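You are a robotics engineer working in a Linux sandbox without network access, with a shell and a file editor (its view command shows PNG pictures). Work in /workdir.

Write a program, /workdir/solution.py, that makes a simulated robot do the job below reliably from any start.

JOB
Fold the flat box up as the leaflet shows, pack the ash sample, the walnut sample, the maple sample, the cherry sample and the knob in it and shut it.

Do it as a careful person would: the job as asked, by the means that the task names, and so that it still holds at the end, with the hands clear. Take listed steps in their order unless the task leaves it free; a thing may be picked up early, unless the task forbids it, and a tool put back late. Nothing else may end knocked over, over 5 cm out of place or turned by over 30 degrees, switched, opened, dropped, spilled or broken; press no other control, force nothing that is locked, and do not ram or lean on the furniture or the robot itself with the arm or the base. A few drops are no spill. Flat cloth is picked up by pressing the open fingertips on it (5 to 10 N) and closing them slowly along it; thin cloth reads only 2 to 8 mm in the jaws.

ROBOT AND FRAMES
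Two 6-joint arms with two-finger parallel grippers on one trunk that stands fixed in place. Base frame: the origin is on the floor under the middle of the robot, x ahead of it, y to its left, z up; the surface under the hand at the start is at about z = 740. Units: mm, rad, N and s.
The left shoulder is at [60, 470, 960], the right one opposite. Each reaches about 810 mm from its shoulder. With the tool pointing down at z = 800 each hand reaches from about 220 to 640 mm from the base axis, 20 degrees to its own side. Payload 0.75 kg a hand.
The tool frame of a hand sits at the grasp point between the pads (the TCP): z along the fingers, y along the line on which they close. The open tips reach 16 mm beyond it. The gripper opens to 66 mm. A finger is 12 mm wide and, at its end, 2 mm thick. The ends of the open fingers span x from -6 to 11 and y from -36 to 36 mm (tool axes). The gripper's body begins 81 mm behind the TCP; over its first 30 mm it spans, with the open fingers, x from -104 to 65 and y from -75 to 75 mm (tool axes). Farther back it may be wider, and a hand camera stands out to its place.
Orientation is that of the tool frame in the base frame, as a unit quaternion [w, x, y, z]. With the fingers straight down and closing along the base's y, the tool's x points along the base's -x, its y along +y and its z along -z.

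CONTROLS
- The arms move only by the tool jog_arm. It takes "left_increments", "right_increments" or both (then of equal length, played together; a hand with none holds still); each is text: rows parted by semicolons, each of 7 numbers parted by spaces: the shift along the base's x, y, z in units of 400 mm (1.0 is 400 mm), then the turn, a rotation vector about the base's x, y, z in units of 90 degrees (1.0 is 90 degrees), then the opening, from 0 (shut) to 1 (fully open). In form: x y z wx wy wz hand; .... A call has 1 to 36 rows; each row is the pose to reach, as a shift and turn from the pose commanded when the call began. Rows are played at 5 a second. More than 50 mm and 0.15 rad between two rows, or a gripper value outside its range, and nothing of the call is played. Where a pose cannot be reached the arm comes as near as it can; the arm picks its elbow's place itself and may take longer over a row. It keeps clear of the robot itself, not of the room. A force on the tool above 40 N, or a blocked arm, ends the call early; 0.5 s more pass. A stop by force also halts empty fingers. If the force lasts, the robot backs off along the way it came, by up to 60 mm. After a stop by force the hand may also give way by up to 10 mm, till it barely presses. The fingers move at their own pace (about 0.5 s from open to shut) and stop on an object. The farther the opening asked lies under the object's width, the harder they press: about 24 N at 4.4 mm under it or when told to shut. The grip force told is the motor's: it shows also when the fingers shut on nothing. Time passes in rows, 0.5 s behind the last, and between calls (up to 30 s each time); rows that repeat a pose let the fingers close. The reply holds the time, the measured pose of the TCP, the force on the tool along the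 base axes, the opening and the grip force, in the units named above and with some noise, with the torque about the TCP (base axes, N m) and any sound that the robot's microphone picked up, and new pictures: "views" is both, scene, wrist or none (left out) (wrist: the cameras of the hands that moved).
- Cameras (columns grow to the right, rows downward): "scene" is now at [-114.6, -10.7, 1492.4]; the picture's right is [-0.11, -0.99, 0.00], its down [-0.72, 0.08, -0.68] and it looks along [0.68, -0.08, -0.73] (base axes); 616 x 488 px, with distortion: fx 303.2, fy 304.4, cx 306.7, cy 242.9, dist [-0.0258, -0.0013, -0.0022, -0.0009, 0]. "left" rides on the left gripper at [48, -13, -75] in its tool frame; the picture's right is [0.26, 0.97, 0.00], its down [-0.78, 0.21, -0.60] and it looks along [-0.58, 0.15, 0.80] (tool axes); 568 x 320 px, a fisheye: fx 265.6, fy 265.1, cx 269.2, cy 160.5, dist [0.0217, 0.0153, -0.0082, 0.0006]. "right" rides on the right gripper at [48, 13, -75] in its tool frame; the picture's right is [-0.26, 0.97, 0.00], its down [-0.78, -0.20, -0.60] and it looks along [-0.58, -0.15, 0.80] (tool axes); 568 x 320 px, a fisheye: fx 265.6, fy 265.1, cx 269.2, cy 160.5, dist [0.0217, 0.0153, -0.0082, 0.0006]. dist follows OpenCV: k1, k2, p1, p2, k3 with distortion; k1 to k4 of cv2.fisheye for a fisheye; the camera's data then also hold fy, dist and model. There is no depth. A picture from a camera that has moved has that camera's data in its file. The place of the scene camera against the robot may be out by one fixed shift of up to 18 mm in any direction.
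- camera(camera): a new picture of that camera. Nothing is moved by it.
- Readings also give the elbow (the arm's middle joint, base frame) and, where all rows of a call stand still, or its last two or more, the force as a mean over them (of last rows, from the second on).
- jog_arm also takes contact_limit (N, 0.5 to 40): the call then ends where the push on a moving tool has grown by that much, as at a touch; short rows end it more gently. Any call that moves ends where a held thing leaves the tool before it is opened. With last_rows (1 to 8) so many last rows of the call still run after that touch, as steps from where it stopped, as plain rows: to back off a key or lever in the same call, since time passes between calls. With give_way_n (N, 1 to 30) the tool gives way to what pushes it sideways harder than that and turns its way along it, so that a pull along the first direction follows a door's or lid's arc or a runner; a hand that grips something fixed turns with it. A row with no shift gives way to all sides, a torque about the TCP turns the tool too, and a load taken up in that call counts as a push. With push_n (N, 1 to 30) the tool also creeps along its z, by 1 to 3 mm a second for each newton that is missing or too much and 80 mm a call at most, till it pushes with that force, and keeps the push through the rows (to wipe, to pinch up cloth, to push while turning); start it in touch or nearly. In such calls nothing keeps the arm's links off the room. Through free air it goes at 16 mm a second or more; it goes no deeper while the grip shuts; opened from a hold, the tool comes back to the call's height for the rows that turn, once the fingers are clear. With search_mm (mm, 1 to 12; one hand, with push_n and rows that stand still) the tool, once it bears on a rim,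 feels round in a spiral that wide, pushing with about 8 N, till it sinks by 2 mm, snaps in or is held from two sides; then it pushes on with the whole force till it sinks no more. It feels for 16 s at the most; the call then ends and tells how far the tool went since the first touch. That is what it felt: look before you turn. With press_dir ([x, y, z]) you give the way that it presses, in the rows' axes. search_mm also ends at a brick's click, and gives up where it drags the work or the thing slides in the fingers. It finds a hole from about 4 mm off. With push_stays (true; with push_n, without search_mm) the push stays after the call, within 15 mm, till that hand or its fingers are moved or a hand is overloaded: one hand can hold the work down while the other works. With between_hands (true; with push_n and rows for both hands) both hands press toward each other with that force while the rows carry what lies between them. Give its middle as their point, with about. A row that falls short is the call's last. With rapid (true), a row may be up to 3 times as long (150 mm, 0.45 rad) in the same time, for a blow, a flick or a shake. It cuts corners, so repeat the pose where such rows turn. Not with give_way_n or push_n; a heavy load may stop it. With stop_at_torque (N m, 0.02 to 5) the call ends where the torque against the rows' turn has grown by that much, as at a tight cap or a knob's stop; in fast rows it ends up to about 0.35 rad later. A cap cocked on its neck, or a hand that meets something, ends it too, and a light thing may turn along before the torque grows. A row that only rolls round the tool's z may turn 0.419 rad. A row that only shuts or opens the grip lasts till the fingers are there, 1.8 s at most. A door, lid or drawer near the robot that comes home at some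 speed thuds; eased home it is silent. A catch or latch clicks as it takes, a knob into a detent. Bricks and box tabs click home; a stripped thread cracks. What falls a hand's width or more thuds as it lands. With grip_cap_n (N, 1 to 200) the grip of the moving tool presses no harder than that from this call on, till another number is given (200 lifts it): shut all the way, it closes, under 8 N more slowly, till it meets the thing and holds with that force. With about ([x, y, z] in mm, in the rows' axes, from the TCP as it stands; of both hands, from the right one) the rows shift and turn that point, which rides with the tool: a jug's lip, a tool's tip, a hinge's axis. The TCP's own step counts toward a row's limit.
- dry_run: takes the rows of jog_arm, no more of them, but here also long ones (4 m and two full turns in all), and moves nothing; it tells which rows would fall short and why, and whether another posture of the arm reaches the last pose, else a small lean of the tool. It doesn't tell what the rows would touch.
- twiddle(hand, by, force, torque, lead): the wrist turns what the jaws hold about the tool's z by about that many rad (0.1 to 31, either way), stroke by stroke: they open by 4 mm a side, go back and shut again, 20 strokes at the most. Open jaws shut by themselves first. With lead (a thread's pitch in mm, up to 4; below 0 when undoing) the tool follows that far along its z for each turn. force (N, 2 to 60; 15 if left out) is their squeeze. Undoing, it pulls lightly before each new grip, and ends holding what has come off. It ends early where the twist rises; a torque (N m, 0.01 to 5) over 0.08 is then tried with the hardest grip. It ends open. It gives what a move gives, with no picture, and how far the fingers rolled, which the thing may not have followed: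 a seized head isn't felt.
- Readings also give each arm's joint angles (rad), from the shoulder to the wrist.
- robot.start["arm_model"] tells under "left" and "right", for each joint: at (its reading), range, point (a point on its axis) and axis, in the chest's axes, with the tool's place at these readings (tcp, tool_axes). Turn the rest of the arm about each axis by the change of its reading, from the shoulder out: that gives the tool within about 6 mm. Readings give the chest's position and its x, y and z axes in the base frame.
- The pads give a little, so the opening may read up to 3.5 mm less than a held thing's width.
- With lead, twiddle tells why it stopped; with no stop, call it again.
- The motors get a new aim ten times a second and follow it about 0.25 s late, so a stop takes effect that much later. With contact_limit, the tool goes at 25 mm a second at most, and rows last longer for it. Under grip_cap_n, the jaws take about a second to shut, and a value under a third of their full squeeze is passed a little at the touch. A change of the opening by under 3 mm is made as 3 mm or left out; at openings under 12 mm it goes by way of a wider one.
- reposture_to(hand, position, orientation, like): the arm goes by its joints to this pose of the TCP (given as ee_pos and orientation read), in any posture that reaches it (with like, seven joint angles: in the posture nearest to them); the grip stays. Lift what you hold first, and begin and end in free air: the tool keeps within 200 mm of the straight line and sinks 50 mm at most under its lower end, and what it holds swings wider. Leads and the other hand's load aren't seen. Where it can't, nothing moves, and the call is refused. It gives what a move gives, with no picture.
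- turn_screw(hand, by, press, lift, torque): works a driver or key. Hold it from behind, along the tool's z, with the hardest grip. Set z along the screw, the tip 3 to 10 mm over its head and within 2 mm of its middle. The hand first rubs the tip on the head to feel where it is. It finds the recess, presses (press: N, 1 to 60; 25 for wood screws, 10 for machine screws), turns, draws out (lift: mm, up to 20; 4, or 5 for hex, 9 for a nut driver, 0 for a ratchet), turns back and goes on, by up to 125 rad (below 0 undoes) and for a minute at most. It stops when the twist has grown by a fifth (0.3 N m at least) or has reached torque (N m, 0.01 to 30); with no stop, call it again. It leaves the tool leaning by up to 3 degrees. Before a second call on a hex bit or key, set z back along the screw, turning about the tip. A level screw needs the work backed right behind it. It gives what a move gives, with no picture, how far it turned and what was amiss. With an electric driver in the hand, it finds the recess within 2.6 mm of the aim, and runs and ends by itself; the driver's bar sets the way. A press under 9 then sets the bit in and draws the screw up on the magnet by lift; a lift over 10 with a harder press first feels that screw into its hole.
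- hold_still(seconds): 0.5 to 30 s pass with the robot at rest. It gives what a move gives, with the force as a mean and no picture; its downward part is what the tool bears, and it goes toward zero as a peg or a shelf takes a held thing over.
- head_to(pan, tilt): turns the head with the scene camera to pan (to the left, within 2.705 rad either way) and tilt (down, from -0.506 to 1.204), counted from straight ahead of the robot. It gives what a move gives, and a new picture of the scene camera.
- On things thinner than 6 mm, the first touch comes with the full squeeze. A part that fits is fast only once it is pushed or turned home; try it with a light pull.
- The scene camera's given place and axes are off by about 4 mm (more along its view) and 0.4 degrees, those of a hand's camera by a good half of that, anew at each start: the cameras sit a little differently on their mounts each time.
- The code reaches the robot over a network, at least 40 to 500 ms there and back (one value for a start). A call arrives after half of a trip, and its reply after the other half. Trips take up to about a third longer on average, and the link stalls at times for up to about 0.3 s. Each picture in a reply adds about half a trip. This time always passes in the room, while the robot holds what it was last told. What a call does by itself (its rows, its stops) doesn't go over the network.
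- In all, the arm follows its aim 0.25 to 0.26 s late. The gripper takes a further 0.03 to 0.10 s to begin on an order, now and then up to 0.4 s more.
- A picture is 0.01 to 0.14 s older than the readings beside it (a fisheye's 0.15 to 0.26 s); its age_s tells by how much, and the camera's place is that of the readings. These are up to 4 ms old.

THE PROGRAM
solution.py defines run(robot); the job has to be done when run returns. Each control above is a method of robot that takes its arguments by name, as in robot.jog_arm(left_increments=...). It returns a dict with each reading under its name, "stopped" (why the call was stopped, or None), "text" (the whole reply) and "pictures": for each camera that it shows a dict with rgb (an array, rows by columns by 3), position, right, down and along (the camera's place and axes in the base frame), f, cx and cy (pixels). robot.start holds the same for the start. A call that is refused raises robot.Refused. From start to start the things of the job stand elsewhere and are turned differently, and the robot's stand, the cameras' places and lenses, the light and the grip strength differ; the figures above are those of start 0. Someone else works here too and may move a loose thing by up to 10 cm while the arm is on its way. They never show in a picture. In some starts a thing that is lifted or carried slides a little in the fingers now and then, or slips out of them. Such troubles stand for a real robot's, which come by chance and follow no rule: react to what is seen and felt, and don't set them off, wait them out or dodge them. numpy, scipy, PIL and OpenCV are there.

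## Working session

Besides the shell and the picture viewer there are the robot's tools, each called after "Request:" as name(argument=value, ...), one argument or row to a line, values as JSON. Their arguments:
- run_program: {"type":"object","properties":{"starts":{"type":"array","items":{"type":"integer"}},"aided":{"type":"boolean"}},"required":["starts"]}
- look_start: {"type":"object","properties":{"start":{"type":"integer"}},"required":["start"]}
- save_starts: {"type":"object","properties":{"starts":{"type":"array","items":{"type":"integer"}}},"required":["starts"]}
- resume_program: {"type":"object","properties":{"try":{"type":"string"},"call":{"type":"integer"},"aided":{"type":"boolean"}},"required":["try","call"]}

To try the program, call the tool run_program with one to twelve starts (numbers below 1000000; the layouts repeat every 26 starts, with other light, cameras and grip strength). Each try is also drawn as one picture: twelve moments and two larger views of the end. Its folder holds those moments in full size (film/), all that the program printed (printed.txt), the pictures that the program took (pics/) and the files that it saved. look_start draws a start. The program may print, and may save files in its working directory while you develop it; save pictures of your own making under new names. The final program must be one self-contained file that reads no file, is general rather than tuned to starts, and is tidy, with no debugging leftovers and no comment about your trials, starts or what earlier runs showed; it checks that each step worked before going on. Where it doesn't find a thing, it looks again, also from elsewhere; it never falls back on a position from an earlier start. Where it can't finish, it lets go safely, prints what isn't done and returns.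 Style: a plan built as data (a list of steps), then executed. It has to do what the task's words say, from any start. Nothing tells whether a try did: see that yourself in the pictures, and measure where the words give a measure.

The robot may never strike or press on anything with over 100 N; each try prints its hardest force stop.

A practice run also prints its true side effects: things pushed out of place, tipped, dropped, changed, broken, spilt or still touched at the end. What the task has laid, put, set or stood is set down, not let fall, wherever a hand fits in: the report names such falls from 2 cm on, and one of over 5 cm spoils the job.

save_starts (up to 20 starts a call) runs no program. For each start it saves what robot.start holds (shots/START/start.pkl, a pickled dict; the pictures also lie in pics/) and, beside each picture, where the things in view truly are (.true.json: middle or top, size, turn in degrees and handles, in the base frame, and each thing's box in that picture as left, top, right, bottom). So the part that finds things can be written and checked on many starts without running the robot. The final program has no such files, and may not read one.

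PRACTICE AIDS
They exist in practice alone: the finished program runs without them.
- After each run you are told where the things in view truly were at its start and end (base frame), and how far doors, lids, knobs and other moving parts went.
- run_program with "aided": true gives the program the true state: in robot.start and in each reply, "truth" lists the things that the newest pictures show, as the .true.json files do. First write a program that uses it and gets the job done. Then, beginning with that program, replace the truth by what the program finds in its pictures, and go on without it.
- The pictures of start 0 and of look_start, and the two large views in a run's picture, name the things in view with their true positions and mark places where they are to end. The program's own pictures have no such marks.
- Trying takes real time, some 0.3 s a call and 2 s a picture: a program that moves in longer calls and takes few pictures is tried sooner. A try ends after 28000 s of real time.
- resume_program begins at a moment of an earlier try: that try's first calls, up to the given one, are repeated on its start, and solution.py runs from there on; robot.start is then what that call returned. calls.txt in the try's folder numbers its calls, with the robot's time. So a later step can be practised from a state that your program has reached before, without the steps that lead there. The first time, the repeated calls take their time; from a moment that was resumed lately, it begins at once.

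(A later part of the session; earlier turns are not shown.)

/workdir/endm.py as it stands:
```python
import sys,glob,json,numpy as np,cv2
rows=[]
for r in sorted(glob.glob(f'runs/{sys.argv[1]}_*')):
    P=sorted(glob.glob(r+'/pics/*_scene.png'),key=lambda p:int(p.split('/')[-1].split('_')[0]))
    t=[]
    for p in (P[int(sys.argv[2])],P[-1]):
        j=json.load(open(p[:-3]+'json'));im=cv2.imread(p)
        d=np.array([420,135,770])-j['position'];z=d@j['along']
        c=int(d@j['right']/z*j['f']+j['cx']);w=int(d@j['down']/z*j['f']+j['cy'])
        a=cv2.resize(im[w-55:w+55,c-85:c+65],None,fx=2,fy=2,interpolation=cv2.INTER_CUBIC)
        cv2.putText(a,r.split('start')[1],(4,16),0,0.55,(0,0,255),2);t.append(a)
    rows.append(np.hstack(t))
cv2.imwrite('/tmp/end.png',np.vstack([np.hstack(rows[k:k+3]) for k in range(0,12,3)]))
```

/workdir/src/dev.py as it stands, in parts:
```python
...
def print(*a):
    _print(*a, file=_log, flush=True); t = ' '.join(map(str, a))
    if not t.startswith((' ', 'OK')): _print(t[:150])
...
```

View /tmp/end.png

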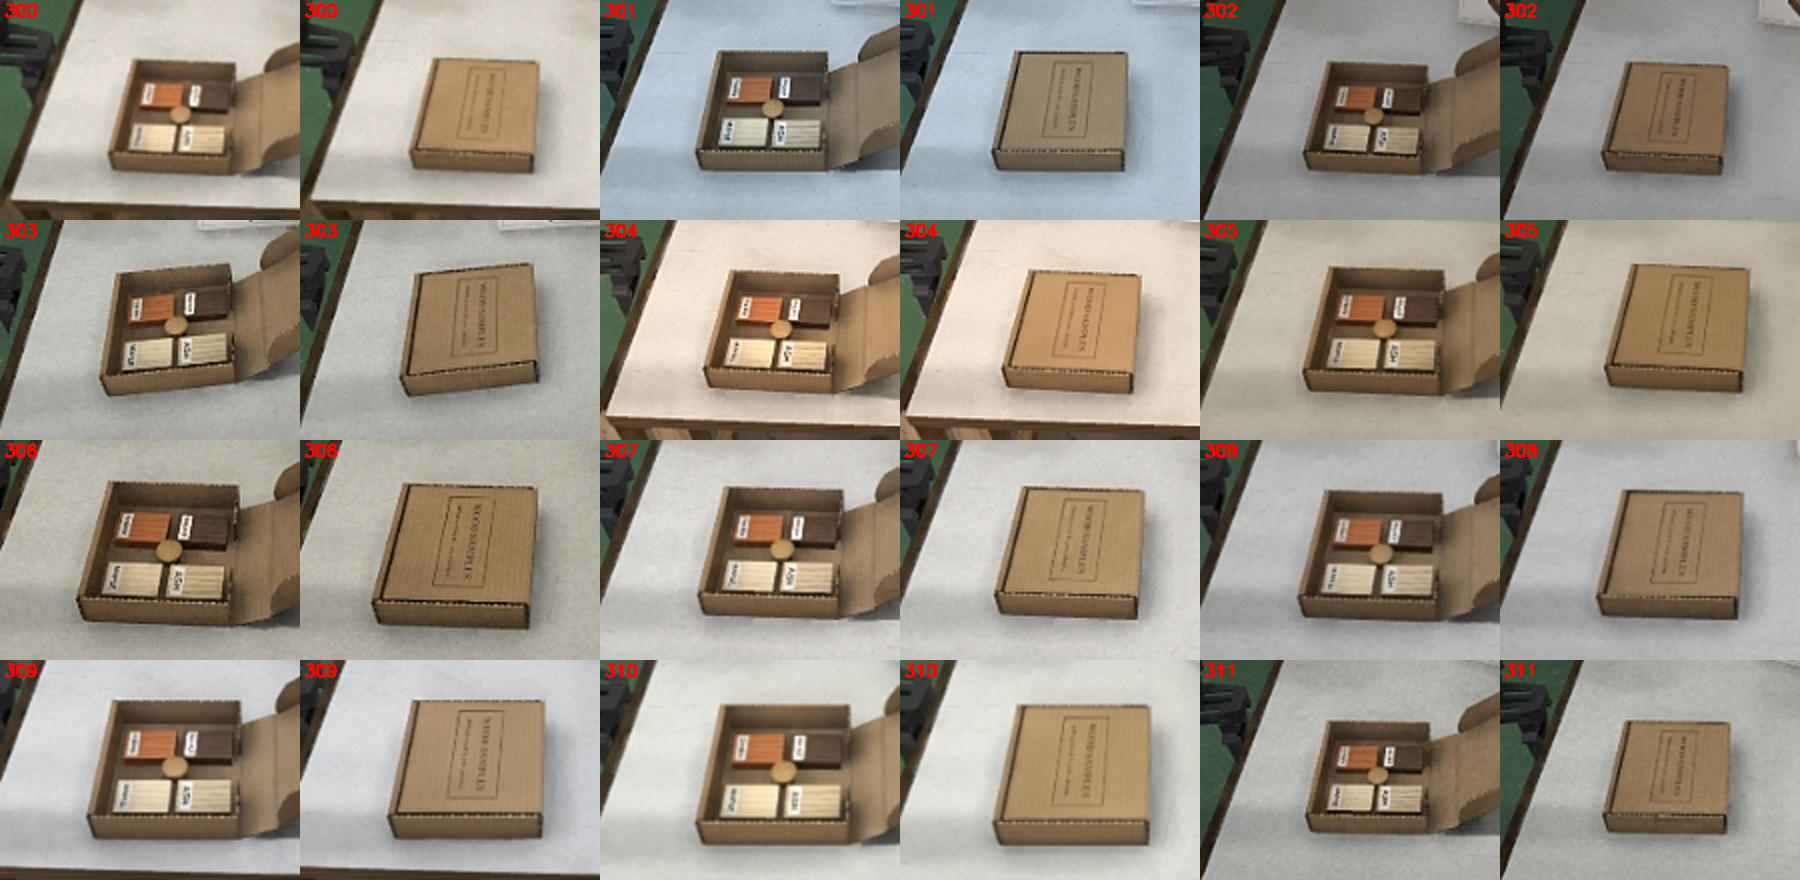

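```bash
cd /workdir; cmp solution.py keep/solution_085.py && echo same; grep -nE "truth|open\(|pickle|imwrite|imread|\.save|log\.txt|debug|TODO|runs/|start [0-9]" solution.py; grep -c "print(" solution.py
```

```text
same
5
```

Request:
run_program(
  starts=[312,313,314,315,316,317,318,319,320,321,322,323],
)

```text
start 312: the program ran to its end; ended at 1469 s after 694 calls; force stops 0; side effects: none; picture: runs/086_start312/film.png
truly, at the start (base frame, mm): flat box middle [487.0, -220.0, 741.0], turned 165.0 degrees; ash sample middle [352.0, 46.0, 749.0], turned -116.0 degrees; flat box inside top [486.0, -222.0, 743.0], turned 165.0 degrees; walnut sample middle [488.0, 50.0, 749.0], turned -113.0 degrees; maple sample middle [623.0, 78.0, 749.0], turned -93.0 degrees; cherry sample middle [423.0, 172.0, 749.0], turned -74.0 degrees; knob middle [562.0, 181.0, 754.0], turned -76.0 degrees; flat box right side middle [373.0, -190.0, 741.0], turned to 0.0 degrees (shut 90.0, open 0.0); flat box right back ear middle [344.0, -303.0, 741.0], turned to 0.0 degrees (shut 90.0, open 0.0); flat box right front ear middle [403.0, -77.0, 741.0], turned to -0.0 degrees (shut 90.0, open 0.0); flat box back wall middle [457.0, -333.0, 741.0], turned to -0.0 degrees (shut 90.0, open 0.0); flat box front wall middle [517.0, -107.0, 741.0], turned to -0.0 degrees (shut 90.0, open 0.0); flat box wall top middle [524.0, -79.0, 741.0], turned to -0.0 degrees (shut 90.0, open 0.0); flat box inner wall middle [531.0, -51.0, 741.0], turned to -0.0 degrees (shut 90.0, open 0.0); flat box right lid wing middle [324.0, -418.0, 741.0], turned to 0.0 degrees (shut 90.0, open 0.0); flat box left side middle [600.0, -250.0, 741.0], turned to 0.0 degrees (shut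 90.0, open 0.0)
truly, at the end (base frame, mm): flat box middle [416.0, 128.0, 741.0], turned -179.0 degrees; flat box wall top middle [414.0, 216.0, 793.0], turned to 89.5 degrees (shut 90.0, open 0.0); flat box front wall middle [414.0, 220.0, 767.0], turned to 89.4 degrees (shut 90.0, open 0.0); flat box lid flap middle [414.0, 208.0, 772.0], turned to 87.4 degrees (shut 90.0, open 0.0); flat box inner wall middle [414.0, 213.0, 767.0], turned to 89.7 degrees (shut 90.0, open 0.0); flat box right lid wing middle [330.0, 123.0, 773.0], turned to 95.0 degrees (shut 90.0, open 0.0); flat box right side middle [324.0, 126.0, 767.0], turned to 89.8 degrees (shut 90.0, open 0.0); flat box lid middle [416.0, 121.0, 793.0], turned to 92.2 degrees (shut 90.0, open 0.0); flat box left side middle [507.0, 129.0, 767.0], turned to 89.7 degrees (shut 90.0, open 0.0); flat box back wall middle [417.0, 35.0, 767.0], turned to 87.5 degrees (shut 90.0, open 0.0)
truly, parts that move: flat box right side turns from 90 (shut) to 0 (open) degrees: 0 at the start, 0 to 158.3 on the way, 89.8 at the end; flat box right back ear turns from 90 (shut) to 0 (open) degrees: 0 at the start, -69.3 to 170 on the way, 90.7 at the end; flat box right front ear turns from 90 (shut) to 0 (open) degrees: -0 at the start, -69.4 to 157.9 on the way, 89.6 at the end; flat box back wall turns from 90 (shut) to 0 (open) degrees: -0 at the start, -0 to 90.5 on the way, 87.5 at the end; flat box front wall turns from 90 (shut) to 0 (open) degrees: -0 at the start, -0 to 90.5 on the way, 89.4 at the end; flat box wall top turns from 90 (shut) to 0 (open) degrees: -0 at the start, -0 to 97 on the way, 89.5 at the end; flat box inner wall turns from 90 (shut) to 0 (open) degrees: -0 at the start, -0 to 109.6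 on the way, 89.7 at the end; flat box right lid wing turns from 90 (shut) to 0 (open) degrees: 0 at the start, 0 to 172 on the way, 95 at the end
The box is folded, packed and shut.

start 313: the program ran to its end; ended at 1480 s after 689 calls; force stops 0; side effects: none; picture: runs/086_start313/film.png
truly, at the start (base frame, mm): flat box middle [387.0, -221.0, 741.0], turned 170.0 degrees; ash sample middle [346.0, 66.0, 749.0], turned -91.0 degrees; flat box inside top [387.0, -223.0, 743.0], turned 170.0 degrees; walnut sample middle [445.0, 63.0, 749.0], turned -68.0 degrees; maple sample middle [600.0, 85.0, 749.0], turned -103.0 degrees; cherry sample middle [393.0, 185.0, 749.0], turned -124.0 degrees; knob middle [558.0, 172.0, 754.0], turned -58.0 degrees; flat box right front ear middle [292.0, -86.0, 741.0], turned to -0.0 degrees (shut 90.0, open 0.0); flat box front wall middle [407.0, -106.0, 741.0], turned to -0.0 degrees (shut 90.0, open 0.0); flat box right side middle [272.0, -201.0, 741.0], turned to 0.0 degrees (shut 90.0, open 0.0); flat box wall top middle [412.0, -77.0, 741.0], turned to -0.0 degrees (shut 90.0, open 0.0); flat box inner wall middle [417.0, -49.0, 741.0], turned to -0.0 degrees (shut 90.0, open 0.0); flat box left front ear middle [523.0, -126.0, 741.0], turned to -0.0 degrees (shut 90.0, open 0.0); flat box right back ear middle [252.0, -316.0, 741.0], turned to 0.0 degrees (shut 90.0, open 0.0); flat box left side middle [503.0, -241.0, 741.0], turned to 0.0 degrees (shut 90.0, open 0.0); flat box back wall middle [367.0, -337.0, 741.0], turned to -0.0 degrees (shut 90.0, open 0.0)
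truly, at the end (base frame, mm): flat box middle [407.0, 126.0, 741.0], turned -180.0 degrees; flat box wall top middle [406.0, 215.0, 793.0], turned to 89.5 degrees (shut 90.0, open 0.0); flat box lid flap middle [406.0, 206.0, 771.0], turned to 87.1 degrees (shut 90.0, open 0.0); flat box inner wall middle [406.0, 211.0, 767.0], turned to 89.7 degrees (shut 90.0, open 0.0); flat box right lid wing middle [319.0, 122.0, 772.0], turned to 88.8 degrees (shut 90.0, open 0.0); flat box right side middle [315.0, 126.0, 767.0], turned to 89.3 degrees (shut 90.0, open 0.0); flat box lid middle [407.0, 119.0, 792.0], turned to 92.6 degrees (shut 90.0, open 0.0); flat box left side middle [498.0, 127.0, 767.0], turned to 90.1 degrees (shut 90.0, open 0.0); flat box right back ear middle [344.0, 38.0, 767.0], turned to 89.5 degrees (shut 90.0, open 0.0); flat box back wall middle [407.0, 33.0, 767.0], turned to 87.5 degrees (shut 90.0, open 0.0)
truly, parts that move: flat box right front ear turns from 90 (shut) to 0 (open) degrees: -0 at the start, -64.3 to 157.6 on the way, 89.6 at the end; flat box front wall turns from 90 (shut) to 0 (open) degrees: -0 at the start, -0.1 to 90.6 on the way, 89.4 at the end; flat box right side turns from 90 (shut) to 0 (open) degrees: 0 at the start, 0 to 157.1 on the way, 89.3 at the end; flat box wall top turns from 90 (shut) to 0 (open) degrees: -0 at the start, -0 to 97.3 on the way, 89.5 at the end; flat box inner wall turns from 90 (shut) to 0 (open) degrees: -0 at the start, -0 to 109.3 on the way, 89.7 at the end; flat box left front ear turns from 90 (shut) to 0 (open) degrees: -0 at the start, -74 to 159.6 on the way, 89.6 at the end; flat box right back ear turns from 90 (shut) to 0 (open) degrees: 0 at the start, -64.3 to 172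 on the way, 89.5 at the end; flat box left side turns from 90 (shut) to 0 (open) degrees: 0 at the start, 0 to 159.7 on the way, 90.1 at the end
The box is folded, packed and shut.

start 314: the program ran to its end; ended at 1581 s after 819 calls; force stops 0; side effects: none; picture: runs/086_start314/film.png
truly, at the start (base frame, mm): flat box middle [428.0, -236.0, 741.0], turned -174.0 degrees; ash sample middle [310.0, 25.0, 749.0], turned -95.0 degrees; flat box inside top [428.0, -238.0, 743.0], turned -174.0 degrees; walnut sample middle [407.0, 33.0, 749.0], turned -83.0 degrees; maple sample middle [550.0, 11.0, 749.0], turned -78.0 degrees; cherry sample middle [403.0, 142.0, 749.0], turned -96.0 degrees; knob middle [543.0, 102.0, 754.0], turned -83.0 degrees; flat box front wall middle [416.0, -120.0, 741.0], turned to -0.0 degrees (shut 90.0, open 0.0); flat box right side middle [311.0, -248.0, 741.0], turned to 0.0 degrees (shut 90.0, open 0.0); flat box right front ear middle [299.0, -132.0, 741.0], turned to -0.0 degrees (shut 90.0, open 0.0); flat box wall top middle [413.0, -91.0, 741.0], turned to -0.0 degrees (shut 90.0, open 0.0); flat box inner wall middle [410.0, -63.0, 741.0], turned to -0.0 degrees (shut 90.0, open 0.0); flat box left side middle [544.0, -224.0, 741.0], turned to 0.0 degrees (shut 90.0, open 0.0); flat box left front ear middle [532.0, -107.0, 741.0], turned to -0.0 degrees (shut 90.0, open 0.0); flat box back wall middle [440.0, -353.0, 741.0], turned to -0.0 degrees (shut 90.0, open 0.0); flat box right back ear middle [324.0, -365.0, 741.0], turned to 0.0 degrees (shut 90.0, open 0.0)
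truly, at the end (base frame, mm): flat box middle [420.0, 118.0, 741.0], turned 178.0 degrees; flat box inside top [420.0, 117.0, 743.0], turned 178.0 degrees; flat box wall top middle [424.0, 207.0, 793.0], turned to 88.5 degrees (shut 90.0, open 0.0); flat box lid flap middle [423.0, 198.0, 771.0], turned to 87.2 degrees (shut 90.0, open 0.0); flat box inner wall middle [423.0, 203.0, 768.0], turned to 90.7 degrees (shut 90.0, open 0.0); flat box right side middle [329.0, 122.0, 767.0], turned to 90.2 degrees (shut 90.0, open 0.0); flat box right lid wing middle [333.0, 118.0, 772.0], turned to 89.2 degrees (shut 90.0, open 0.0); flat box lid middle [420.0, 111.0, 792.0], turned to 92.5 degrees (shut 90.0, open 0.0); flat box left side middle [512.0, 114.0, 767.0], turned to 89.3 degrees (shut 90.0, open 0.0); flat box back wall middle [416.0, 26.0, 767.0], turned to 87.5 degrees (shut 90.0, open 0.0)
truly, parts that move: flat box front wall turns from 90 (shut) to 0 (open) degrees: -0 at the start, -0 to 91.2 on the way, 89.4 at the end; flat box right side turns from 90 (shut) to 0 (open) degrees: 0 at the start, 0 to 158.9 on the way, 90.2 at the end; flat box right front ear turns from 90 (shut) to 0 (open) degrees: -0 at the start, -71.6 to 158.3 on the way, 89.6 at the end; flat box wall top turns from 90 (shut) to 0 (open) degrees: -0 at the start, -0 to 97.6 on the way, 88.5 at the end; flat box inner wall turns from 90 (shut) to 0 (open) degrees: -0 at the start, -0.7 to 109.6 on the way, 90.7 at the end; flat box left side turns from 90 (shut) to 0 (open) degrees: 0 at the start, 0 to 160.4 on the way, 89.3 at the end; flat box left front ear turns from 90 (shut) to 0 (open) degrees: -0 at the start, -76.2 to 160.9 on the way, 89.6 at the end; flat box back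 wall turns from 90 (shut) to 0 (open) degrees: -0 at the start, -0.3 to 90.5 on the way, 87.5 at the end
crease the top of the front wall: the top of the wall has not given way
crease the top of the front wall: the top of the wall has not given way
roll the inner wall over the ears: the inner wall does not lie against the front wall
The box is folded, packed and shut.

start 315: the program ran to its end; ended at 1231 s after 679 calls; force stops 0; side effects: none; picture: runs/086_start315/film.png
truly, at the start (base frame, mm): flat box middle [401.0, -197.0, 741.0], turned 171.0 degrees; ash sample middle [341.0, 65.0, 749.0], turned -78.0 degrees; flat box inside top [401.0, -198.0, 743.0], turned 171.0 degrees; walnut sample middle [474.0, 66.0, 749.0], turned -88.0 degrees; maple sample middle [572.0, 39.0, 749.0], turned -123.0 degrees; cherry sample middle [439.0, 189.0, 749.0], turned -123.0 degrees; knob middle [536.0, 127.0, 754.0], turned -94.0 degrees; flat box right side middle [286.0, -178.0, 741.0], turned to 0.0 degrees (shut 90.0, open 0.0); flat box right front ear middle [304.0, -62.0, 741.0], turned to -0.0 degrees (shut 90.0, open 0.0); flat box front wall middle [420.0, -81.0, 741.0], turned to -0.0 degrees (shut 90.0, open 0.0); flat box wall top middle [424.0, -52.0, 741.0], turned to -0.0 degrees (shut 90.0, open 0.0); flat box inner wall middle [429.0, -24.0, 741.0], turned to -0.0 degrees (shut 90.0, open 0.0); flat box right back ear middle [267.0, -293.0, 741.0], turned to 0.0 degrees (shut 90.0, open 0.0); flat box back wall middle [383.0, -312.0, 741.0], turned to -0.0 degrees (shut 90.0, open 0.0); flat box left side middle [517.0, -215.0, 741.0], turned to 0.0 degrees (shut 90.0, open 0.0); flat box left front ear middle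 [535.0, -99.0, 741.0], turned to -0.0 degrees (shut 90.0, open 0.0)
truly, at the end (base frame, mm): flat box middle [421.0, 126.0, 741.0], turned -179.0 degrees; flat box inside top [421.0, 124.0, 743.0], turned -179.0 degrees; flat box wall top middle [420.0, 214.0, 793.0], turned to 88.5 degrees (shut 90.0, open 0.0); flat box front wall middle [420.0, 218.0, 767.0], turned to 89.4 degrees (shut 90.0, open 0.0); flat box lid flap middle [420.0, 206.0, 772.0], turned to 87.4 degrees (shut 90.0, open 0.0); flat box inner wall middle [420.0, 211.0, 768.0], turned to 90.7 degrees (shut 90.0, open 0.0); flat box right lid wing middle [334.0, 121.0, 773.0], turned to 91.5 degrees (shut 90.0, open 0.0); flat box right side middle [329.0, 125.0, 767.0], turned to 89.9 degrees (shut 90.0, open 0.0); flat box lid middle [421.0, 119.0, 793.0], turned to 92.2 degrees (shut 90.0, open 0.0); flat box left side middle [513.0, 127.0, 767.0], turned to 89.3 degrees (shut 90.0, open 0.0); flat box right back ear middle [359.0, 37.0, 767.0], turned to 89.5 degrees (shut 90.0, open 0.0); flat box back wall middle [422.0, 33.0, 767.0], turned to 87.5 degrees (shut 90.0, open 0.0)
truly, parts that move: flat box right side turns from 90 (shut) to 0 (open) degrees: 0 at the start, 0 to 158 on the way, 89.9 at the end; flat box right front ear turns from 90 (shut) to 0 (open) degrees: -0 at the start, -68.6 to 157.4 on the way, 89.6 at the end; flat box front wall turns from 90 (shut) to 0 (open) degrees: -0 at the start, -0 to 90.5 on the way, 89.4 at the end; flat box wall top turns from 90 (shut) to 0 (open) degrees: -0 at the start, -0 to 97.6 on the way, 88.5 at the end; flat box inner wall turns from 90 (shut) to 0 (open) degrees: -0 at the start, -0 to 109.3 on the way, 90.7 at the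 end; flat box right back ear turns from 90 (shut) to 0 (open) degrees: 0 at the start, -68.5 to 172 on the way, 89.5 at the end; flat box back wall turns from 90 (shut) to 0 (open) degrees: -0 at the start, -0 to 90.6 on the way, 87.5 at the end; flat box left side turns from 90 (shut) to 0 (open) degrees: 0 at the start, 0 to 160.2 on the way, 89.3 at the end
The box is folded, packed and shut.

start 316: the program ran to its end; ended at 1259 s after 697 calls; force stops 0; side effects: none; picture: runs/086_start316/film.png
truly, at the start (base frame, mm): flat box middle [370.0, -217.0, 741.0], turned -169.0 degrees; ash sample middle [303.0, 40.0, 749.0], turned -65.0 degrees; flat box inside top [370.0, -219.0, 743.0], turned -169.0 degrees; walnut sample middle [502.0, 39.0, 749.0], turned -88.0 degrees; maple sample middle [534.0, -44.0, 749.0], turned -77.0 degrees; cherry sample middle [352.0, 131.0, 749.0], turned -88.0 degrees; knob middle [544.0, 158.0, 754.0], turned -87.0 degrees; flat box back wall middle [393.0, -332.0, 741.0], turned to -0.0 degrees (shut 90.0, open 0.0); flat box left back ear middle [508.0, -309.0, 741.0], turned to 0.0 degrees (shut 90.0, open 0.0); flat box left side middle [485.0, -194.0, 741.0], turned to 0.0 degrees (shut 90.0, open 0.0); flat box lid middle [415.0, -442.0, 741.0], turned to 0.0 degrees (shut 90.0, open 0.0); flat box right back ear middle [278.0, -355.0, 741.0], turned to 0.0 degrees (shut 90.0, open 0.0); flat box left lid wing middle [521.0, -424.0, 741.0], turned to 0.0 degrees (shut 90.0, open 0.0); flat box inner wall middle [336.0, -46.0, 741.0], turned to -0.0 degrees (shut 90.0, open 0.0); flat box right side middle [255.0, -240.0, 741.0], turned to 0.0 degrees (shut 90.0, open 0.0); flat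 box wall top middle [341.0, -74.0, 741.0], turned to -0.0 degrees (shut 90.0, open 0.0)
truly, at the end (base frame, mm): flat box middle [419.0, 126.0, 741.0], turned 179.0 degrees; flat box wall top middle [420.0, 214.0, 793.0], turned to 88.8 degrees (shut 90.0, open 0.0); flat box front wall middle [420.0, 217.0, 767.0], turned to 89.4 degrees (shut 90.0, open 0.0); flat box inner wall middle [420.0, 210.0, 768.0], turned to 90.4 degrees (shut 90.0, open 0.0); flat box lid flap middle [420.0, 206.0, 767.0], turned to 86.5 degrees (shut 90.0, open 0.0); flat box right side middle [328.0, 127.0, 767.0], turned to 89.5 degrees (shut 90.0, open 0.0); flat box right lid wing middle [332.0, 123.0, 770.0], turned to 87.9 degrees (shut 90.0, open 0.0); flat box lid middle [419.0, 119.0, 791.0], turned to 93.3 degrees (shut 90.0, open 0.0); flat box left side middle [511.0, 125.0, 767.0], turned to 89.5 degrees (shut 90.0, open 0.0); flat box right back ear middle [355.0, 38.0, 767.0], turned to 90.1 degrees (shut 90.0, open 0.0); flat box back wall middle [418.0, 33.0, 767.0], turned to 88.0 degrees (shut 90.0, open 0.0)
truly, parts that move: flat box back wall turns from 90 (shut) to 0 (open) degrees: -0 at the start, -0.1 to 90.5 on the way, 88 at the end; flat box left back ear turns from 90 (shut) to 0 (open) degrees: 0 at the start, -75.1 to 172 on the way, 90.7 at the end; flat box left side turns from 90 (shut) to 0 (open) degrees: 0 at the start, 0 to 160.2 on the way, 89.5 at the end; flat box lid turns from 90 (shut) to 0 (open) degrees: 0 at the start, -1.4 to 93.3 on the way, 93.3 at the end; flat box right back ear turns from 90 (shut) to 0 (open) degrees: 0 at the start, -70.2 to 172 on the way, 90.1 at the end; flat box left lid wing turns from 90 (shut)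 to 0 (open) degrees: 0 at the start, 0 to 172 on the way, 89.2 at the end; flat box inner wall turns from 90 (shut) to 0 (open) degrees: -0 at the start, -0 to 109.3 on the way, 90.4 at the end; flat box right side turns from 90 (shut) to 0 (open) degrees: 0 at the start, 0 to 158.7 on the way, 89.5 at the end
The box is folded, packed and shut.

start 317: the program ran to its end; ended at 1580 s after 703 calls; force stops 0; side effects: none; picture: runs/086_start317/film.png
truly, at the start (base frame, mm): flat box middle [392.0, -219.0, 741.0], turned 151.0 degrees; ash sample middle [309.0, 2.0, 749.0], turned -69.0 degrees; flat box inside top [391.0, -220.0, 743.0], turned 151.0 degrees; walnut sample middle [409.0, 51.0, 749.0], turned -97.0 degrees; maple sample middle [551.0, -8.0, 749.0], turned -126.0 degrees; cherry sample middle [414.0, 144.0, 749.0], turned -70.0 degrees; knob middle [558.0, 159.0, 754.0], turned -91.0 degrees; flat box right side middle [289.0, -161.0, 741.0], turned to 0.0 degrees (shut 90.0, open 0.0); flat box back wall middle [334.0, -321.0, 741.0], turned to -0.0 degrees (shut 90.0, open 0.0); flat box front wall middle [449.0, -117.0, 741.0], turned to -0.0 degrees (shut 90.0, open 0.0); flat box right back ear middle [232.0, -263.0, 741.0], turned to 0.0 degrees (shut 90.0, open 0.0); flat box left side middle [494.0, -276.0, 741.0], turned to 0.0 degrees (shut 90.0, open 0.0); flat box right front ear middle [347.0, -59.0, 741.0], turned to -0.0 degrees (shut 90.0, open 0.0); flat box wall top middle [463.0, -92.0, 741.0], turned to -0.0 degrees (shut 90.0, open 0.0); flat box left back ear middle [436.0, -378.0, 741.0], turned to 0.0 degrees (shut 90.0, open 0.0); flat box inner wall middle [477.0, -67.0, 741.0],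 turned to -0.0 degrees (shut 90.0, open 0.0)
truly, at the end (base frame, mm): flat box middle [424.0, 122.0, 741.0], turned 179.0 degrees; flat box inside top [424.0, 121.0, 743.0], turned 179.0 degrees; flat box wall top middle [426.0, 211.0, 793.0], turned to 88.6 degrees (shut 90.0, open 0.0); flat box front wall middle [426.0, 214.0, 767.0], turned to 89.4 degrees (shut 90.0, open 0.0); flat box lid flap middle [425.0, 203.0, 774.0], turned to 87.8 degrees (shut 90.0, open 0.0); flat box inner wall middle [426.0, 207.0, 768.0], turned to 90.6 degrees (shut 90.0, open 0.0); flat box right lid wing middle [337.0, 121.0, 774.0], turned to 91.3 degrees (shut 90.0, open 0.0); flat box right side middle [332.0, 124.0, 767.0], turned to 89.9 degrees (shut 90.0, open 0.0); flat box lid middle [424.0, 115.0, 794.0], turned to 91.8 degrees (shut 90.0, open 0.0); flat box left side middle [515.0, 121.0, 767.0], turned to 89.9 degrees (shut 90.0, open 0.0); flat box back wall middle [422.0, 30.0, 767.0], turned to 87.5 degrees (shut 90.0, open 0.0); leaflet middle [766.0, -331.0, 873.0], turned -108.0 degrees
truly, parts that move: flat box right side turns from 90 (shut) to 0 (open) degrees: 0 at the start, 0 to 158.1 on the way, 89.9 at the end; flat box back wall turns from 90 (shut) to 0 (open) degrees: -0 at the start, -0.1 to 90.6 on the way, 87.5 at the end; flat box front wall turns from 90 (shut) to 0 (open) degrees: -0 at the start, -0 to 90.5 on the way, 89.4 at the end; flat box right back ear turns from 90 (shut) to 0 (open) degrees: 0 at the start, -68.8 to 171.2 on the way, 91.9 at the end; flat box left side turns from 90 (shut) to 0 (open) degrees: 0 at the start, 0 to 160.2 on the way, 89.9 at the end; flat box right front ear turns from 90 (shut) to 0 (open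) degrees: -0 at the start, -68.8 to 156.9 on the way, 89.6 at the end; flat box wall top turns from 90 (shut) to 0 (open) degrees: -0 at the start, -0 to 97.3 on the way, 88.6 at the end; flat box left back ear turns from 90 (shut) to 0 (open) degrees: 0 at the start, -75.5 to 172 on the way, 92.1 at the end
shut the lid: the left hand does not bear on the box
The box is folded, packed and shut.

start 318: the program ran to its end; ended at 1238 s after 680 calls; force stops 0; side effects: none; picture: runs/086_start318/film.png
truly, at the start (base frame, mm): flat box middle [463.0, -248.0, 741.0], turned 175.0 degrees; ash sample middle [326.0, 55.0, 749.0], turned -123.0 degrees; flat box inside top [463.0, -249.0, 743.0], turned 175.0 degrees; walnut sample middle [449.0, 28.0, 749.0], turned -87.0 degrees; maple sample middle [595.0, 63.0, 749.0], turned -57.0 degrees; cherry sample middle [360.0, 154.0, 749.0], turned -115.0 degrees; knob middle [524.0, 143.0, 754.0], turned -57.0 degrees; flat box right front ear middle [358.0, -120.0, 741.0], turned to -0.0 degrees (shut 90.0, open 0.0); flat box right side middle [346.0, -236.0, 741.0], turned to 0.0 degrees (shut 90.0, open 0.0); flat box front wall middle [474.0, -131.0, 741.0], turned to -0.0 degrees (shut 90.0, open 0.0); flat box wall top middle [477.0, -102.0, 741.0], turned to -0.0 degrees (shut 90.0, open 0.0); flat box inner wall middle [480.0, -74.0, 741.0], turned to -0.0 degrees (shut 90.0, open 0.0); flat box right back ear middle [335.0, -353.0, 741.0], turned to 0.0 degrees (shut 90.0, open 0.0); flat box back wall middle [452.0, -364.0, 741.0], turned to -0.0 degrees (shut 90.0, open 0.0); flat box left front ear middle [591.0, -142.0, 741.0], turned to -0.0 degrees (shut 90.0, open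 0.0); flat box left side middle [580.0, -259.0, 741.0], turned to 0.0 degrees (shut 90.0, open 0.0)
truly, at the end (base frame, mm): flat box middle [421.0, 129.0, 741.0], turned 179.0 degrees; flat box inside top [421.0, 127.0, 743.0], turned 179.0 degrees; flat box wall top middle [422.0, 217.0, 793.0], turned to 86.6 degrees (shut 90.0, open 0.0); flat box front wall middle [422.0, 221.0, 767.0], turned to 89.4 degrees (shut 90.0, open 0.0); flat box lid flap middle [422.0, 209.0, 772.0], turned to 87.5 degrees (shut 90.0, open 0.0); flat box inner wall middle [422.0, 213.0, 768.0], turned to 92.6 degrees (shut 90.0, open 0.0); flat box right lid wing middle [334.0, 126.0, 773.0], turned to 89.5 degrees (shut 90.0, open 0.0); flat box right side middle [330.0, 130.0, 767.0], turned to 89.9 degrees (shut 90.0, open 0.0); flat box lid middle [421.0, 122.0, 793.0], turned to 92.2 degrees (shut 90.0, open 0.0); flat box left side middle [513.0, 128.0, 767.0], turned to 89.2 degrees (shut 90.0, open 0.0); flat box right back ear middle [357.0, 41.0, 767.0], turned to 89.5 degrees (shut 90.0, open 0.0); flat box back wall middle [420.0, 36.0, 767.0], turned to 87.5 degrees (shut 90.0, open 0.0)
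truly, parts that move: flat box right front ear turns from 90 (shut) to 0 (open) degrees: -0 at the start, -69.6 to 158.1 on the way, 89.6 at the end; flat box right side turns from 90 (shut) to 0 (open) degrees: 0 at the start, 0 to 158.4 on the way, 89.9 at the end; flat box front wall turns from 90 (shut) to 0 (open) degrees: -0 at the start, -0 to 90.7 on the way, 89.4 at the end; flat box wall top turns from 90 (shut) to 0 (open) degrees: -0 at the start, -0 to 96.8 on the way, 86.6 at the end; flat box inner wall turns from 90 (shut) to 0 (open) degrees: -0 at the start, -0 to 109.3 on the way, 92.6 at the end; flat box right back ear turns from 90 (shut) to 0 (open) degrees: 0 at the start, -69.6 to 171.4 on the way, 89.5 at the end; flat box back wall turns from 90 (shut) to 0 (open) degrees: -0 at the start, -0 to 90.5 on the way, 87.5 at the end; flat box left front ear turns from 90 (shut) to 0 (open) degrees: -0 at the start, -74.9 to 160.3 on the way, 89.6 at the end
The box is folded, packed and shut.

start 319: the program ran to its end; ended at 1195 s after 684 calls; force stops 0; side effects: none; picture: runs/086_start319/film.png
truly, at the start (base frame, mm): flat box middle [393.0, -172.0, 741.0], turned -159.0 degrees; ash sample middle [307.0, 120.0, 749.0], turned -89.0 degrees; flat box inside top [393.0, -173.0, 743.0], turned -159.0 degrees; walnut sample middle [440.0, 120.0, 749.0], turned -90.0 degrees; maple sample middle [543.0, 63.0, 749.0], turned -109.0 degrees; cherry sample middle [380.0, 211.0, 749.0], turned -80.0 degrees; knob middle [553.0, 140.0, 754.0], turned -112.0 degrees; flat box front wall middle [351.0, -62.0, 741.0], turned to -0.0 degrees (shut 90.0, open 0.0); flat box right front ear middle [241.0, -104.0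, 741.0], turned to -0.0 degrees (shut 90.0, open 0.0); flat box wall top middle [340.0, -35.0, 741.0], turned to -0.0 degrees (shut 90.0, open 0.0); flat box right side middle [283.0, -214.0, 741.0], turned to 0.0 degrees (shut 90.0, open 0.0); flat box inner wall middle [330.0, -9.0, 741.0], turned to -0.0 degrees (shut 90.0, open 0.0); flat box left front ear middle [460.0, -20.0, 741.0], turned to -0.0 degrees (shut 90.0, open 0.0); flat box left side middle [502.0, -130.0, 741.0], turned to 0.0 degrees (shut 90.0, open 0.0); flat box back wall middle [435.0, -281.0, 741.0], turned to -0.0 degrees (shut 90.0, open 0.0); flat box right back ear middle [326.0, -323.0, 741.0], turned to 0.0 degrees (shut 90.0, open 0.0)
truly, at the end (base frame, mm): flat box middle [411.0, 129.0, 741.0], turned -179.0 degrees; flat box inside top [411.0, 128.0, 743.0], turned -179.0 degrees; flat box wall top middle [409.0, 218.0, 793.0], turned to 88.6 degrees (shut 90.0, open 0.0); flat box front wall middle [409.0, 221.0, 767.0], turned to 89.4 degrees (shut 90.0, open 0.0); flat box inner wall middle [409.0, 214.0, 768.0], turned to 90.6 degrees (shut 90.0, open 0.0); flat box lid flap middle [409.0, 210.0, 769.0], turned to 87.3 degrees (shut 90.0, open 0.0); flat box right lid wing middle [323.0, 124.0, 771.0], turned to 87.9 degrees (shut 90.0, open 0.0); flat box right side middle [319.0, 127.0, 767.0], turned to 89.4 degrees (shut 90.0, open 0.0); flat box lid middle [411.0, 123.0, 791.0], turned to 92.6 degrees (shut 90.0, open 0.0); flat box left side middle [502.0, 131.0, 767.0], turned to 89.7 degrees (shut 90.0, open 0.0); flat box right back ear middle [350.0, 40.0, 767.0], turned to 90.5 degrees (shut 90.0, open 0.0); flat box back wall middle [413.0, 37.0, 767.0],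 turned to 88.3 degrees (shut 90.0, open 0.0)
truly, parts that move: flat box front wall turns from 90 (shut) to 0 (open) degrees: -0 at the start, -0 to 91 on the way, 89.4 at the end; flat box right front ear turns from 90 (shut) to 0 (open) degrees: -0 at the start, -61.8 to 155.5 on the way, 89.6 at the end; flat box wall top turns from 90 (shut) to 0 (open) degrees: -0 at the start, -0 to 95.3 on the way, 88.6 at the end; flat box right side turns from 90 (shut) to 0 (open) degrees: 0 at the start, 0 to 156.2 on the way, 89.4 at the end; flat box inner wall turns from 90 (shut) to 0 (open) degrees: -0 at the start, -0 to 109.6 on the way, 90.6 at the end; flat box left front ear turns from 90 (shut) to 0 (open) degrees: -0 at the start, -76.4 to 160.9 on the way, 89.6 at the end; flat box left side turns from 90 (shut) to 0 (open) degrees: 0 at the start, 0 to 160.5 on the way, 89.7 at the end; flat box back wall turns from 90 (shut) to 0 (open) degrees: -0 at the start, -0.1 to 90.5 on the way, 88.3 at the end
The box is folded, packed and shut.

start 320: the program ran to its end; ended at 1409 s after 697 calls; force stops 0; side effects: none; picture: runs/086_start320/film.png
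truly, at the start (base frame, mm): flat box middle [376.0, -233.0, 741.0], turned -166.0 degrees; ash sample middle [301.0, 11.0, 749.0], turned -78.0 degrees; flat box inside top [376.0, -235.0, 743.0], turned -166.0 degrees; walnut sample middle [440.0, 32.0, 749.0], turned -87.0 degrees; maple sample middle [582.0, 37.0, 749.0], turned -114.0 degrees; cherry sample middle [416.0, 185.0, 749.0], turned -131.0 degrees; knob middle [579.0, 131.0, 754.0], turned -78.0 degrees; flat box back wall middle [403.0, -347.0, 741.0], turned to -0.0 degrees (shut 90.0, open 0.0); flat box left side middle [490.0, -206.0, 741.0], turned to 0.0 degrees (shut 90.0, open 0.0); flat box left back ear middle [517.0, -319.0, 741.0], turned to 0.0 degrees (shut 90.0, open 0.0); flat box right side middle [262.0, -261.0, 741.0], turned to 0.0 degrees (shut 90.0, open 0.0); flat box front wall middle [348.0, -119.0, 741.0], turned to -0.0 degrees (shut 90.0, open 0.0); flat box right back ear middle [289.0, -375.0, 741.0], turned to 0.0 degrees (shut 90.0, open 0.0); flat box left front ear middle [462.0, -92.0, 741.0], turned to -0.0 degrees (shut 90.0, open 0.0); flat box lid middle [430.0, -456.0, 741.0], turned to 0.0 degrees (shut 90.0, open 0.0); flat box left lid wing middle [534.0, -434.0, 741.0], turned to 0.0 degrees (shut 90.0, open 0.0)
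truly, at the end (base frame, mm): flat box middle [420.0, 125.0, 741.0], turned -180.0 degrees; flat box inside top [420.0, 123.0, 743.0], turned -180.0 degrees; flat box wall top middle [420.0, 214.0, 793.0], turned to 88.4 degrees (shut 90.0, open 0.0); flat box lid flap middle [420.0, 205.0, 772.0], turned to 87.4 degrees (shut 90.0, open 0.0); flat box inner wall middle [420.0, 210.0, 768.0], turned to 90.8 degrees (shut 90.0, open 0.0); flat box right lid wing middle [332.0, 121.0, 773.0], turned to 88.7 degrees (shut 90.0, open 0.0); flat box right side middle [328.0, 125.0, 767.0], turned to 89.2 degrees (shut 90.0, open 0.0); flat box lid middle [420.0, 118.0, 793.0], turned to 92.3 degrees (shut 90.0, open 0.0); flat box left side middle [512.0, 125.0, 767.0], turned to 89.2 degrees (shut 90.0, open 0.0); flat box right back ear middle [357.0, 37.0, 767.0], turned to 89.5 degrees (shut 90.0, open 0.0); flat box back wall middle [420.0, 32.0, 767.0], turned to 87.5 degrees (shut 90.0, open 0.0)
truly, parts that move: flat box back wall turns from 90 (shut) to 0 (open) degrees: -0 at the start, -0.1 to 90.5 on the way, 87.5 at the end; flat box left side turns from 90 (shut) to 0 (open) degrees: 0 at the start, 0 to 160.2 on the way, 89.2 at the end; flat box left back ear turns from 90 (shut) to 0 (open) degrees: 0 at the start, -75.4 to 172 on the way, 91.7 at the end; flat box right side turns from 90 (shut) to 0 (open) degrees: 0 at the start, 0 to 156.8 on the way, 89.2 at the end; flat box front wall turns from 90 (shut) to 0 (open) degrees: -0 at the start, -0 to 91.1 on the way, 89.5 at the end; flat box right back ear turns from 90 (shut) to 0 (open) degrees: 0 at the start, -63.9 to 172 on the way, 89.5 at the end; flat box left front ear turns from 90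 (shut) to 0 (open) degrees: -0 at the start, -75.5 to 161.9 on the way, 89.6 at the end; flat box lid turns from 90 (shut) to 0 (open) degrees: 0 at the start, -1.2 to 92.3 on the way, 92.3 at the end
The box is folded, packed and shut.

start 321: the program ran to its end; ended at 1505 s after 688 calls; force stops 0; side effects: none; picture: runs/086_start321/film.png
truly, at the start (base frame, mm): flat box middle [494.0, -245.0, 741.0], turned -180.0 degrees; ash sample middle [323.0, -44.0, 749.0], turned -89.0 degrees; flat box inside top [494.0, -247.0, 743.0], turned -180.0 degrees; walnut sample middle [398.0, 72.0, 749.0], turned -98.0 degrees; maple sample middle [594.0, 54.0, 749.0], turned -108.0 degrees; cherry sample middle [496.0, 56.0, 749.0], turned -106.0 degrees; knob middle [545.0, 160.0, 754.0], turned -99.0 degrees; flat box right side middle [377.0, -246.0, 741.0], turned to 0.0 degrees (shut 90.0, open 0.0); flat box right front ear middle [376.0, -128.0, 741.0], turned to -0.0 degrees (shut 90.0, open 0.0); flat box front wall middle [493.0, -128.0, 741.0], turned to -0.0 degrees (shut 90.0, open 0.0); flat box right back ear middle [378.0, -363.0, 741.0], turned to 0.0 degrees (shut 90.0, open 0.0); flat box wall top middle [493.0, -99.0, 741.0], turned to -0.0 degrees (shut 90.0, open 0.0); flat box inner wall middle [493.0, -70.0, 741.0], turned to -0.0 degrees (shut 90.0, open 0.0); flat box back wall middle [495.0, -362.0, 741.0], turned to -0.0 degrees (shut 90.0, open 0.0); flat box left side middle [612.0, -244.0, 741.0], turned to 0.0 degrees (shut 90.0, open 0.0); flat box left front ear middle [610.0, -126.0, 741.0], turned to -0.0 degrees (shut 90.0, open 0.0)
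truly, at the end (base frame, mm): flat box middle [422.0, 132.0, 741.0], turned -179.0 degrees; flat box wall top middle [422.0, 221.0, 793.0], turned to 88.8 degrees (shut 90.0, open 0.0); flat box front wall middle [422.0, 224.0, 767.0], turned to 89.4 degrees (shut 90.0, open 0.0); flat box lid flap middle [422.0, 212.0, 774.0], turned to 87.9 degrees (shut 90.0, open 0.0); flat box inner wall middle [422.0, 217.0, 768.0], turned to 90.4 degrees (shut 90.0, open 0.0); flat box right lid wing middle [337.0, 128.0, 774.0], turned to 95.5 degrees (shut 90.0, open 0.0); flat box right side middle [331.0, 131.0, 767.0], turned to 89.8 degrees (shut 90.0, open 0.0); flat box lid middle [423.0, 125.0, 794.0], turned to 91.7 degrees (shut 90.0, open 0.0); flat box left side middle [514.0, 133.0, 767.0], turned to 90.0 degrees (shut 90.0, open 0.0); flat box back wall middle [423.0, 39.0, 767.0], turned to 87.5 degrees (shut 90.0, open 0.0); leaflet middle [776.0, -291.0, 873.0], turned -89.0 degrees
truly, parts that move: flat box right side turns from 90 (shut) to 0 (open) degrees: 0 at the start, 0 to 158.1 on the way, 89.8 at the end; flat box right front ear turns from 90 (shut) to 0 (open) degrees: -0 at the start, -68.5 to 156.3 on the way, 89.6 at the end; flat box front wall turns from 90 (shut) to 0 (open) degrees: -0 at the start, -0 to 90.6 on the way, 89.4 at the end; flat box right back ear turns from 90 (shut) to 0 (open) degrees: 0 at the start, -68.4 to 172 on the way, 93.6 at the end; flat box wall top turns from 90 (shut) to 0 (open) degrees: -0 at the start, -0 to 97.2 on the way, 88.8 at the end; flat box inner wall turns from 90 (shut) to 0 (open) degrees: -0 at the start, -0 to 109.5 on the way, 90.4 at the end; flat box back wall turns from 90 (shut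) to 0 (open) degrees: -0 at the start, -0.2 to 90.6 on the way, 87.5 at the end; flat box left side turns from 90 (shut) to 0 (open) degrees: 0 at the start, 0 to 160.1 on the way, 90 at the end
The box is folded, packed and shut.

start 322: the program ran to its end; ended at 1375 s after 673 calls; force stops 0; side effects: none; picture: runs/086_start322/film.png
truly, at the start (base frame, mm): flat box middle [457.0, -195.0, 741.0], turned -171.0 degrees; ash sample middle [361.0, 59.0, 749.0], turned -106.0 degrees; flat box inside top [457.0, -197.0, 743.0], turned -171.0 degrees; walnut sample middle [455.0, 60.0, 749.0], turned -94.0 degrees; maple sample middle [547.0, 54.0, 749.0], turned -88.0 degrees; cherry sample middle [338.0, 142.0, 749.0], turned -86.0 degrees; knob middle [513.0, 137.0, 754.0], turned -116.0 degrees; flat box right front ear middle [324.0, -97.0, 741.0], turned to -0.0 degrees (shut 90.0, open 0.0); flat box inner wall middle [431.0, -23.0, 741.0], turned to -0.0 degrees (shut 90.0, open 0.0); flat box right side middle [341.0, -213.0, 741.0], turned to 0.0 degrees (shut 90.0, open 0.0); flat box wall top middle [435.0, -51.0, 741.0], turned to -0.0 degrees (shut 90.0, open 0.0); flat box front wall middle [439.0, -79.0, 741.0], turned to -0.0 degrees (shut 90.0, open 0.0); flat box right back ear middle [359.0, -328.0, 741.0], turned to 0.0 degrees (shut 90.0, open 0.0); flat box back wall middle [475.0, -311.0, 741.0], turned to -0.0 degrees (shut 90.0, open 0.0); flat box left front ear middle [555.0, -61.0, 741.0], turned to -0.0 degrees (shut 90.0, open 0.0); flat box left side middle [573.0, -177.0, 741.0], turned to 0.0 degrees (shut 90.0, open 0.0)
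truly, at the end (base frame, mm): flat box middle [419.0, 129.0, 741.0], turned -179.0 degrees; flat box wall top middle [418.0, 218.0, 793.0], turned to 88.6 degrees (shut 90.0, open 0.0); flat box front wall middle [418.0, 221.0, 767.0], turned to 89.4 degrees (shut 90.0, open 0.0); flat box lid flap middle [418.0, 209.0, 771.0], turned to 87.4 degrees (shut 90.0, open 0.0); flat box inner wall middle [418.0, 214.0, 768.0], turned to 90.6 degrees (shut 90.0, open 0.0); flat box right lid wing middle [331.0, 125.0, 772.0], turned to 87.9 degrees (shut 90.0, open 0.0); flat box right side middle [327.0, 128.0, 767.0], turned to 89.3 degrees (shut 90.0, open 0.0); flat box lid middle [419.0, 122.0, 792.0], turned to 92.3 degrees (shut 90.0, open 0.0); flat box left side middle [511.0, 130.0, 767.0], turned to 89.4 degrees (shut 90.0, open 0.0); flat box right back ear middle [357.0, 40.0, 767.0], turned to 89.8 degrees (shut 90.0, open 0.0); flat box back wall middle [420.0, 36.0, 767.0], turned to 87.8 degrees (shut 90.0, open 0.0)
truly, parts that move: flat box right front ear turns from 90 (shut) to 0 (open) degrees: -0 at the start, -66.3 to 156.3 on the way, 89.6 at the end; flat box inner wall turns from 90 (shut) to 0 (open) degrees: -0 at the start, -0 to 109.5 on the way, 90.6 at the end; flat box right side turns from 90 (shut) to 0 (open) degrees: 0 at the start, 0 to 157.6 on the way, 89.3 at the end; flat box wall top turns from 90 (shut) to 0 (open) degrees: -0 at the start, -0 to 97.3 on the way, 88.6 at the end; flat box front wall turns from 90 (shut) to 0 (open) degrees: -0 at the start, -0 to 90.5 on the way, 89.4 at the end; flat box right back ear turns from 90 (shut) to 0 (open) degrees: 0 at the start, -66.2 to 171.6 on the way, 89.8 at the end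; flat box back wall turns from 90 (shut) to 0 (open) degrees: -0 at the start, -0.2 to 90.5 on the way, 87.8 at the end; flat box left front ear turns from 90 (shut) to 0 (open) degrees: -0 at the start, -75.3 to 161.6 on the way, 89.6 at the end
The box is folded, packed and shut.

start 323: the program ran to its end; ended at 1333 s after 735 calls; force stops 0; side effects: none; picture: runs/086_start323/film.png
truly, at the start (base frame, mm): flat box middle [399.0, -221.0, 741.0], turned -165.0 degrees; ash sample middle [344.0, 25.0, 749.0], turned -72.0 degrees; flat box inside top [400.0, -223.0, 743.0], turned -165.0 degrees; walnut sample middle [473.0, 40.0, 749.0], turned -68.0 degrees; maple sample middle [582.0, 18.0, 749.0], turned -113.0 degrees; cherry sample middle [357.0, 139.0, 749.0], turned -109.0 degrees; knob middle [569.0, 122.0, 754.0], turned -53.0 degrees; flat box right front ear middle [257.0, -137.0, 741.0], turned to -0.0 degrees (shut 90.0, open 0.0); flat box right side middle [286.0, -251.0, 741.0], turned to 0.0 degrees (shut 90.0, open 0.0); flat box front wall middle [370.0, -108.0, 741.0], turned to -0.0 degrees (shut 90.0, open 0.0); flat box wall top middle [363.0, -80.0, 741.0], turned to -0.0 degrees (shut 90.0, open 0.0); flat box inner wall middle [355.0, -52.0, 741.0], turned to -0.0 degrees (shut 90.0, open 0.0); flat box right back ear middle [315.0, -364.0, 741.0], turned to 0.0 degrees (shut 90.0, open 0.0); flat box back wall middle [429.0, -335.0, 741.0], turned to -0.0 degrees (shut 90.0, open 0.0); flat box left front ear middle [483.0, -78.0, 741.0], turned to -0.0 degrees (shut 90.0, open 0.0); flat box left side middle [513.0, -192.0, 741.0], turned to 0.0 degrees (shut 90.0, open 0.0)
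truly, at the end (base frame, mm): flat box middle [417.0, 125.0, 741.0], turned 180.0 degrees; flat box wall top middle [417.0, 214.0, 793.0], turned to 87.5 degrees (shut 90.0, open 0.0); flat box front wall middle [417.0, 217.0, 767.0], turned to 89.4 degrees (shut 90.0, open 0.0); flat box lid flap middle [417.0, 205.0, 772.0], turned to 87.4 degrees (shut 90.0, open 0.0); flat box inner wall middle [417.0, 210.0, 768.0], turned to 91.7 degrees (shut 90.0, open 0.0); flat box right lid wing middle [331.0, 121.0, 773.0], turned to 93.5 degrees (shut 90.0, open 0.0); flat box right side middle [325.0, 125.0, 767.0], turned to 89.2 degrees (shut 90.0, open 0.0); flat box lid middle [417.0, 118.0, 793.0], turned to 92.3 degrees (shut 90.0, open 0.0); flat box left side middle [509.0, 125.0, 767.0], turned to 89.2 degrees (shut 90.0, open 0.0); flat box right back ear middle [354.0, 37.0, 767.0], turned to 89.4 degrees (shut 90.0, open 0.0); flat box back wall middle [417.0, 32.0, 767.0], turned to 87.5 degrees (shut 90.0, open 0.0); leaflet middle [747.0, -318.0, 873.0], turned -92.0 degrees
truly, parts that move: flat box right front ear turns from 90 (shut) to 0 (open) degrees: -0 at the start, -70.4 to 155.5 on the way, 89.6 at the end; flat box right side turns from 90 (shut) to 0 (open) degrees: 0 at the start, 0 to 158.7 on the way, 89.2 at the end; flat box front wall turns from 90 (shut) to 0 (open) degrees: -0 at the start, -0 to 91.2 on the way, 89.4 at the end; flat box wall top turns from 90 (shut) to 0 (open) degrees: -0 at the start, -0 to 97.1 on the way, 87.5 at the end; flat box inner wall turns from 90 (shut) to 0 (open) degrees: -0 at the start, -0 to 109.7 on the way, 91.7 at the end; flat box right back ear turns from 90 (shut) to 0 (open) degrees: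 0 at the start, -70.4 to 171.8 on the way, 89.4 at the end; flat box back wall turns from 90 (shut) to 0 (open) degrees: -0 at the start, -0 to 90.5 on the way, 87.5 at the end; flat box left front ear turns from 90 (shut) to 0 (open) degrees: -0 at the start, -75.3 to 161.1 on the way, 89.6 at the end
pack the cherry sample: the box has moved
The box is folded, packed and shut.
```

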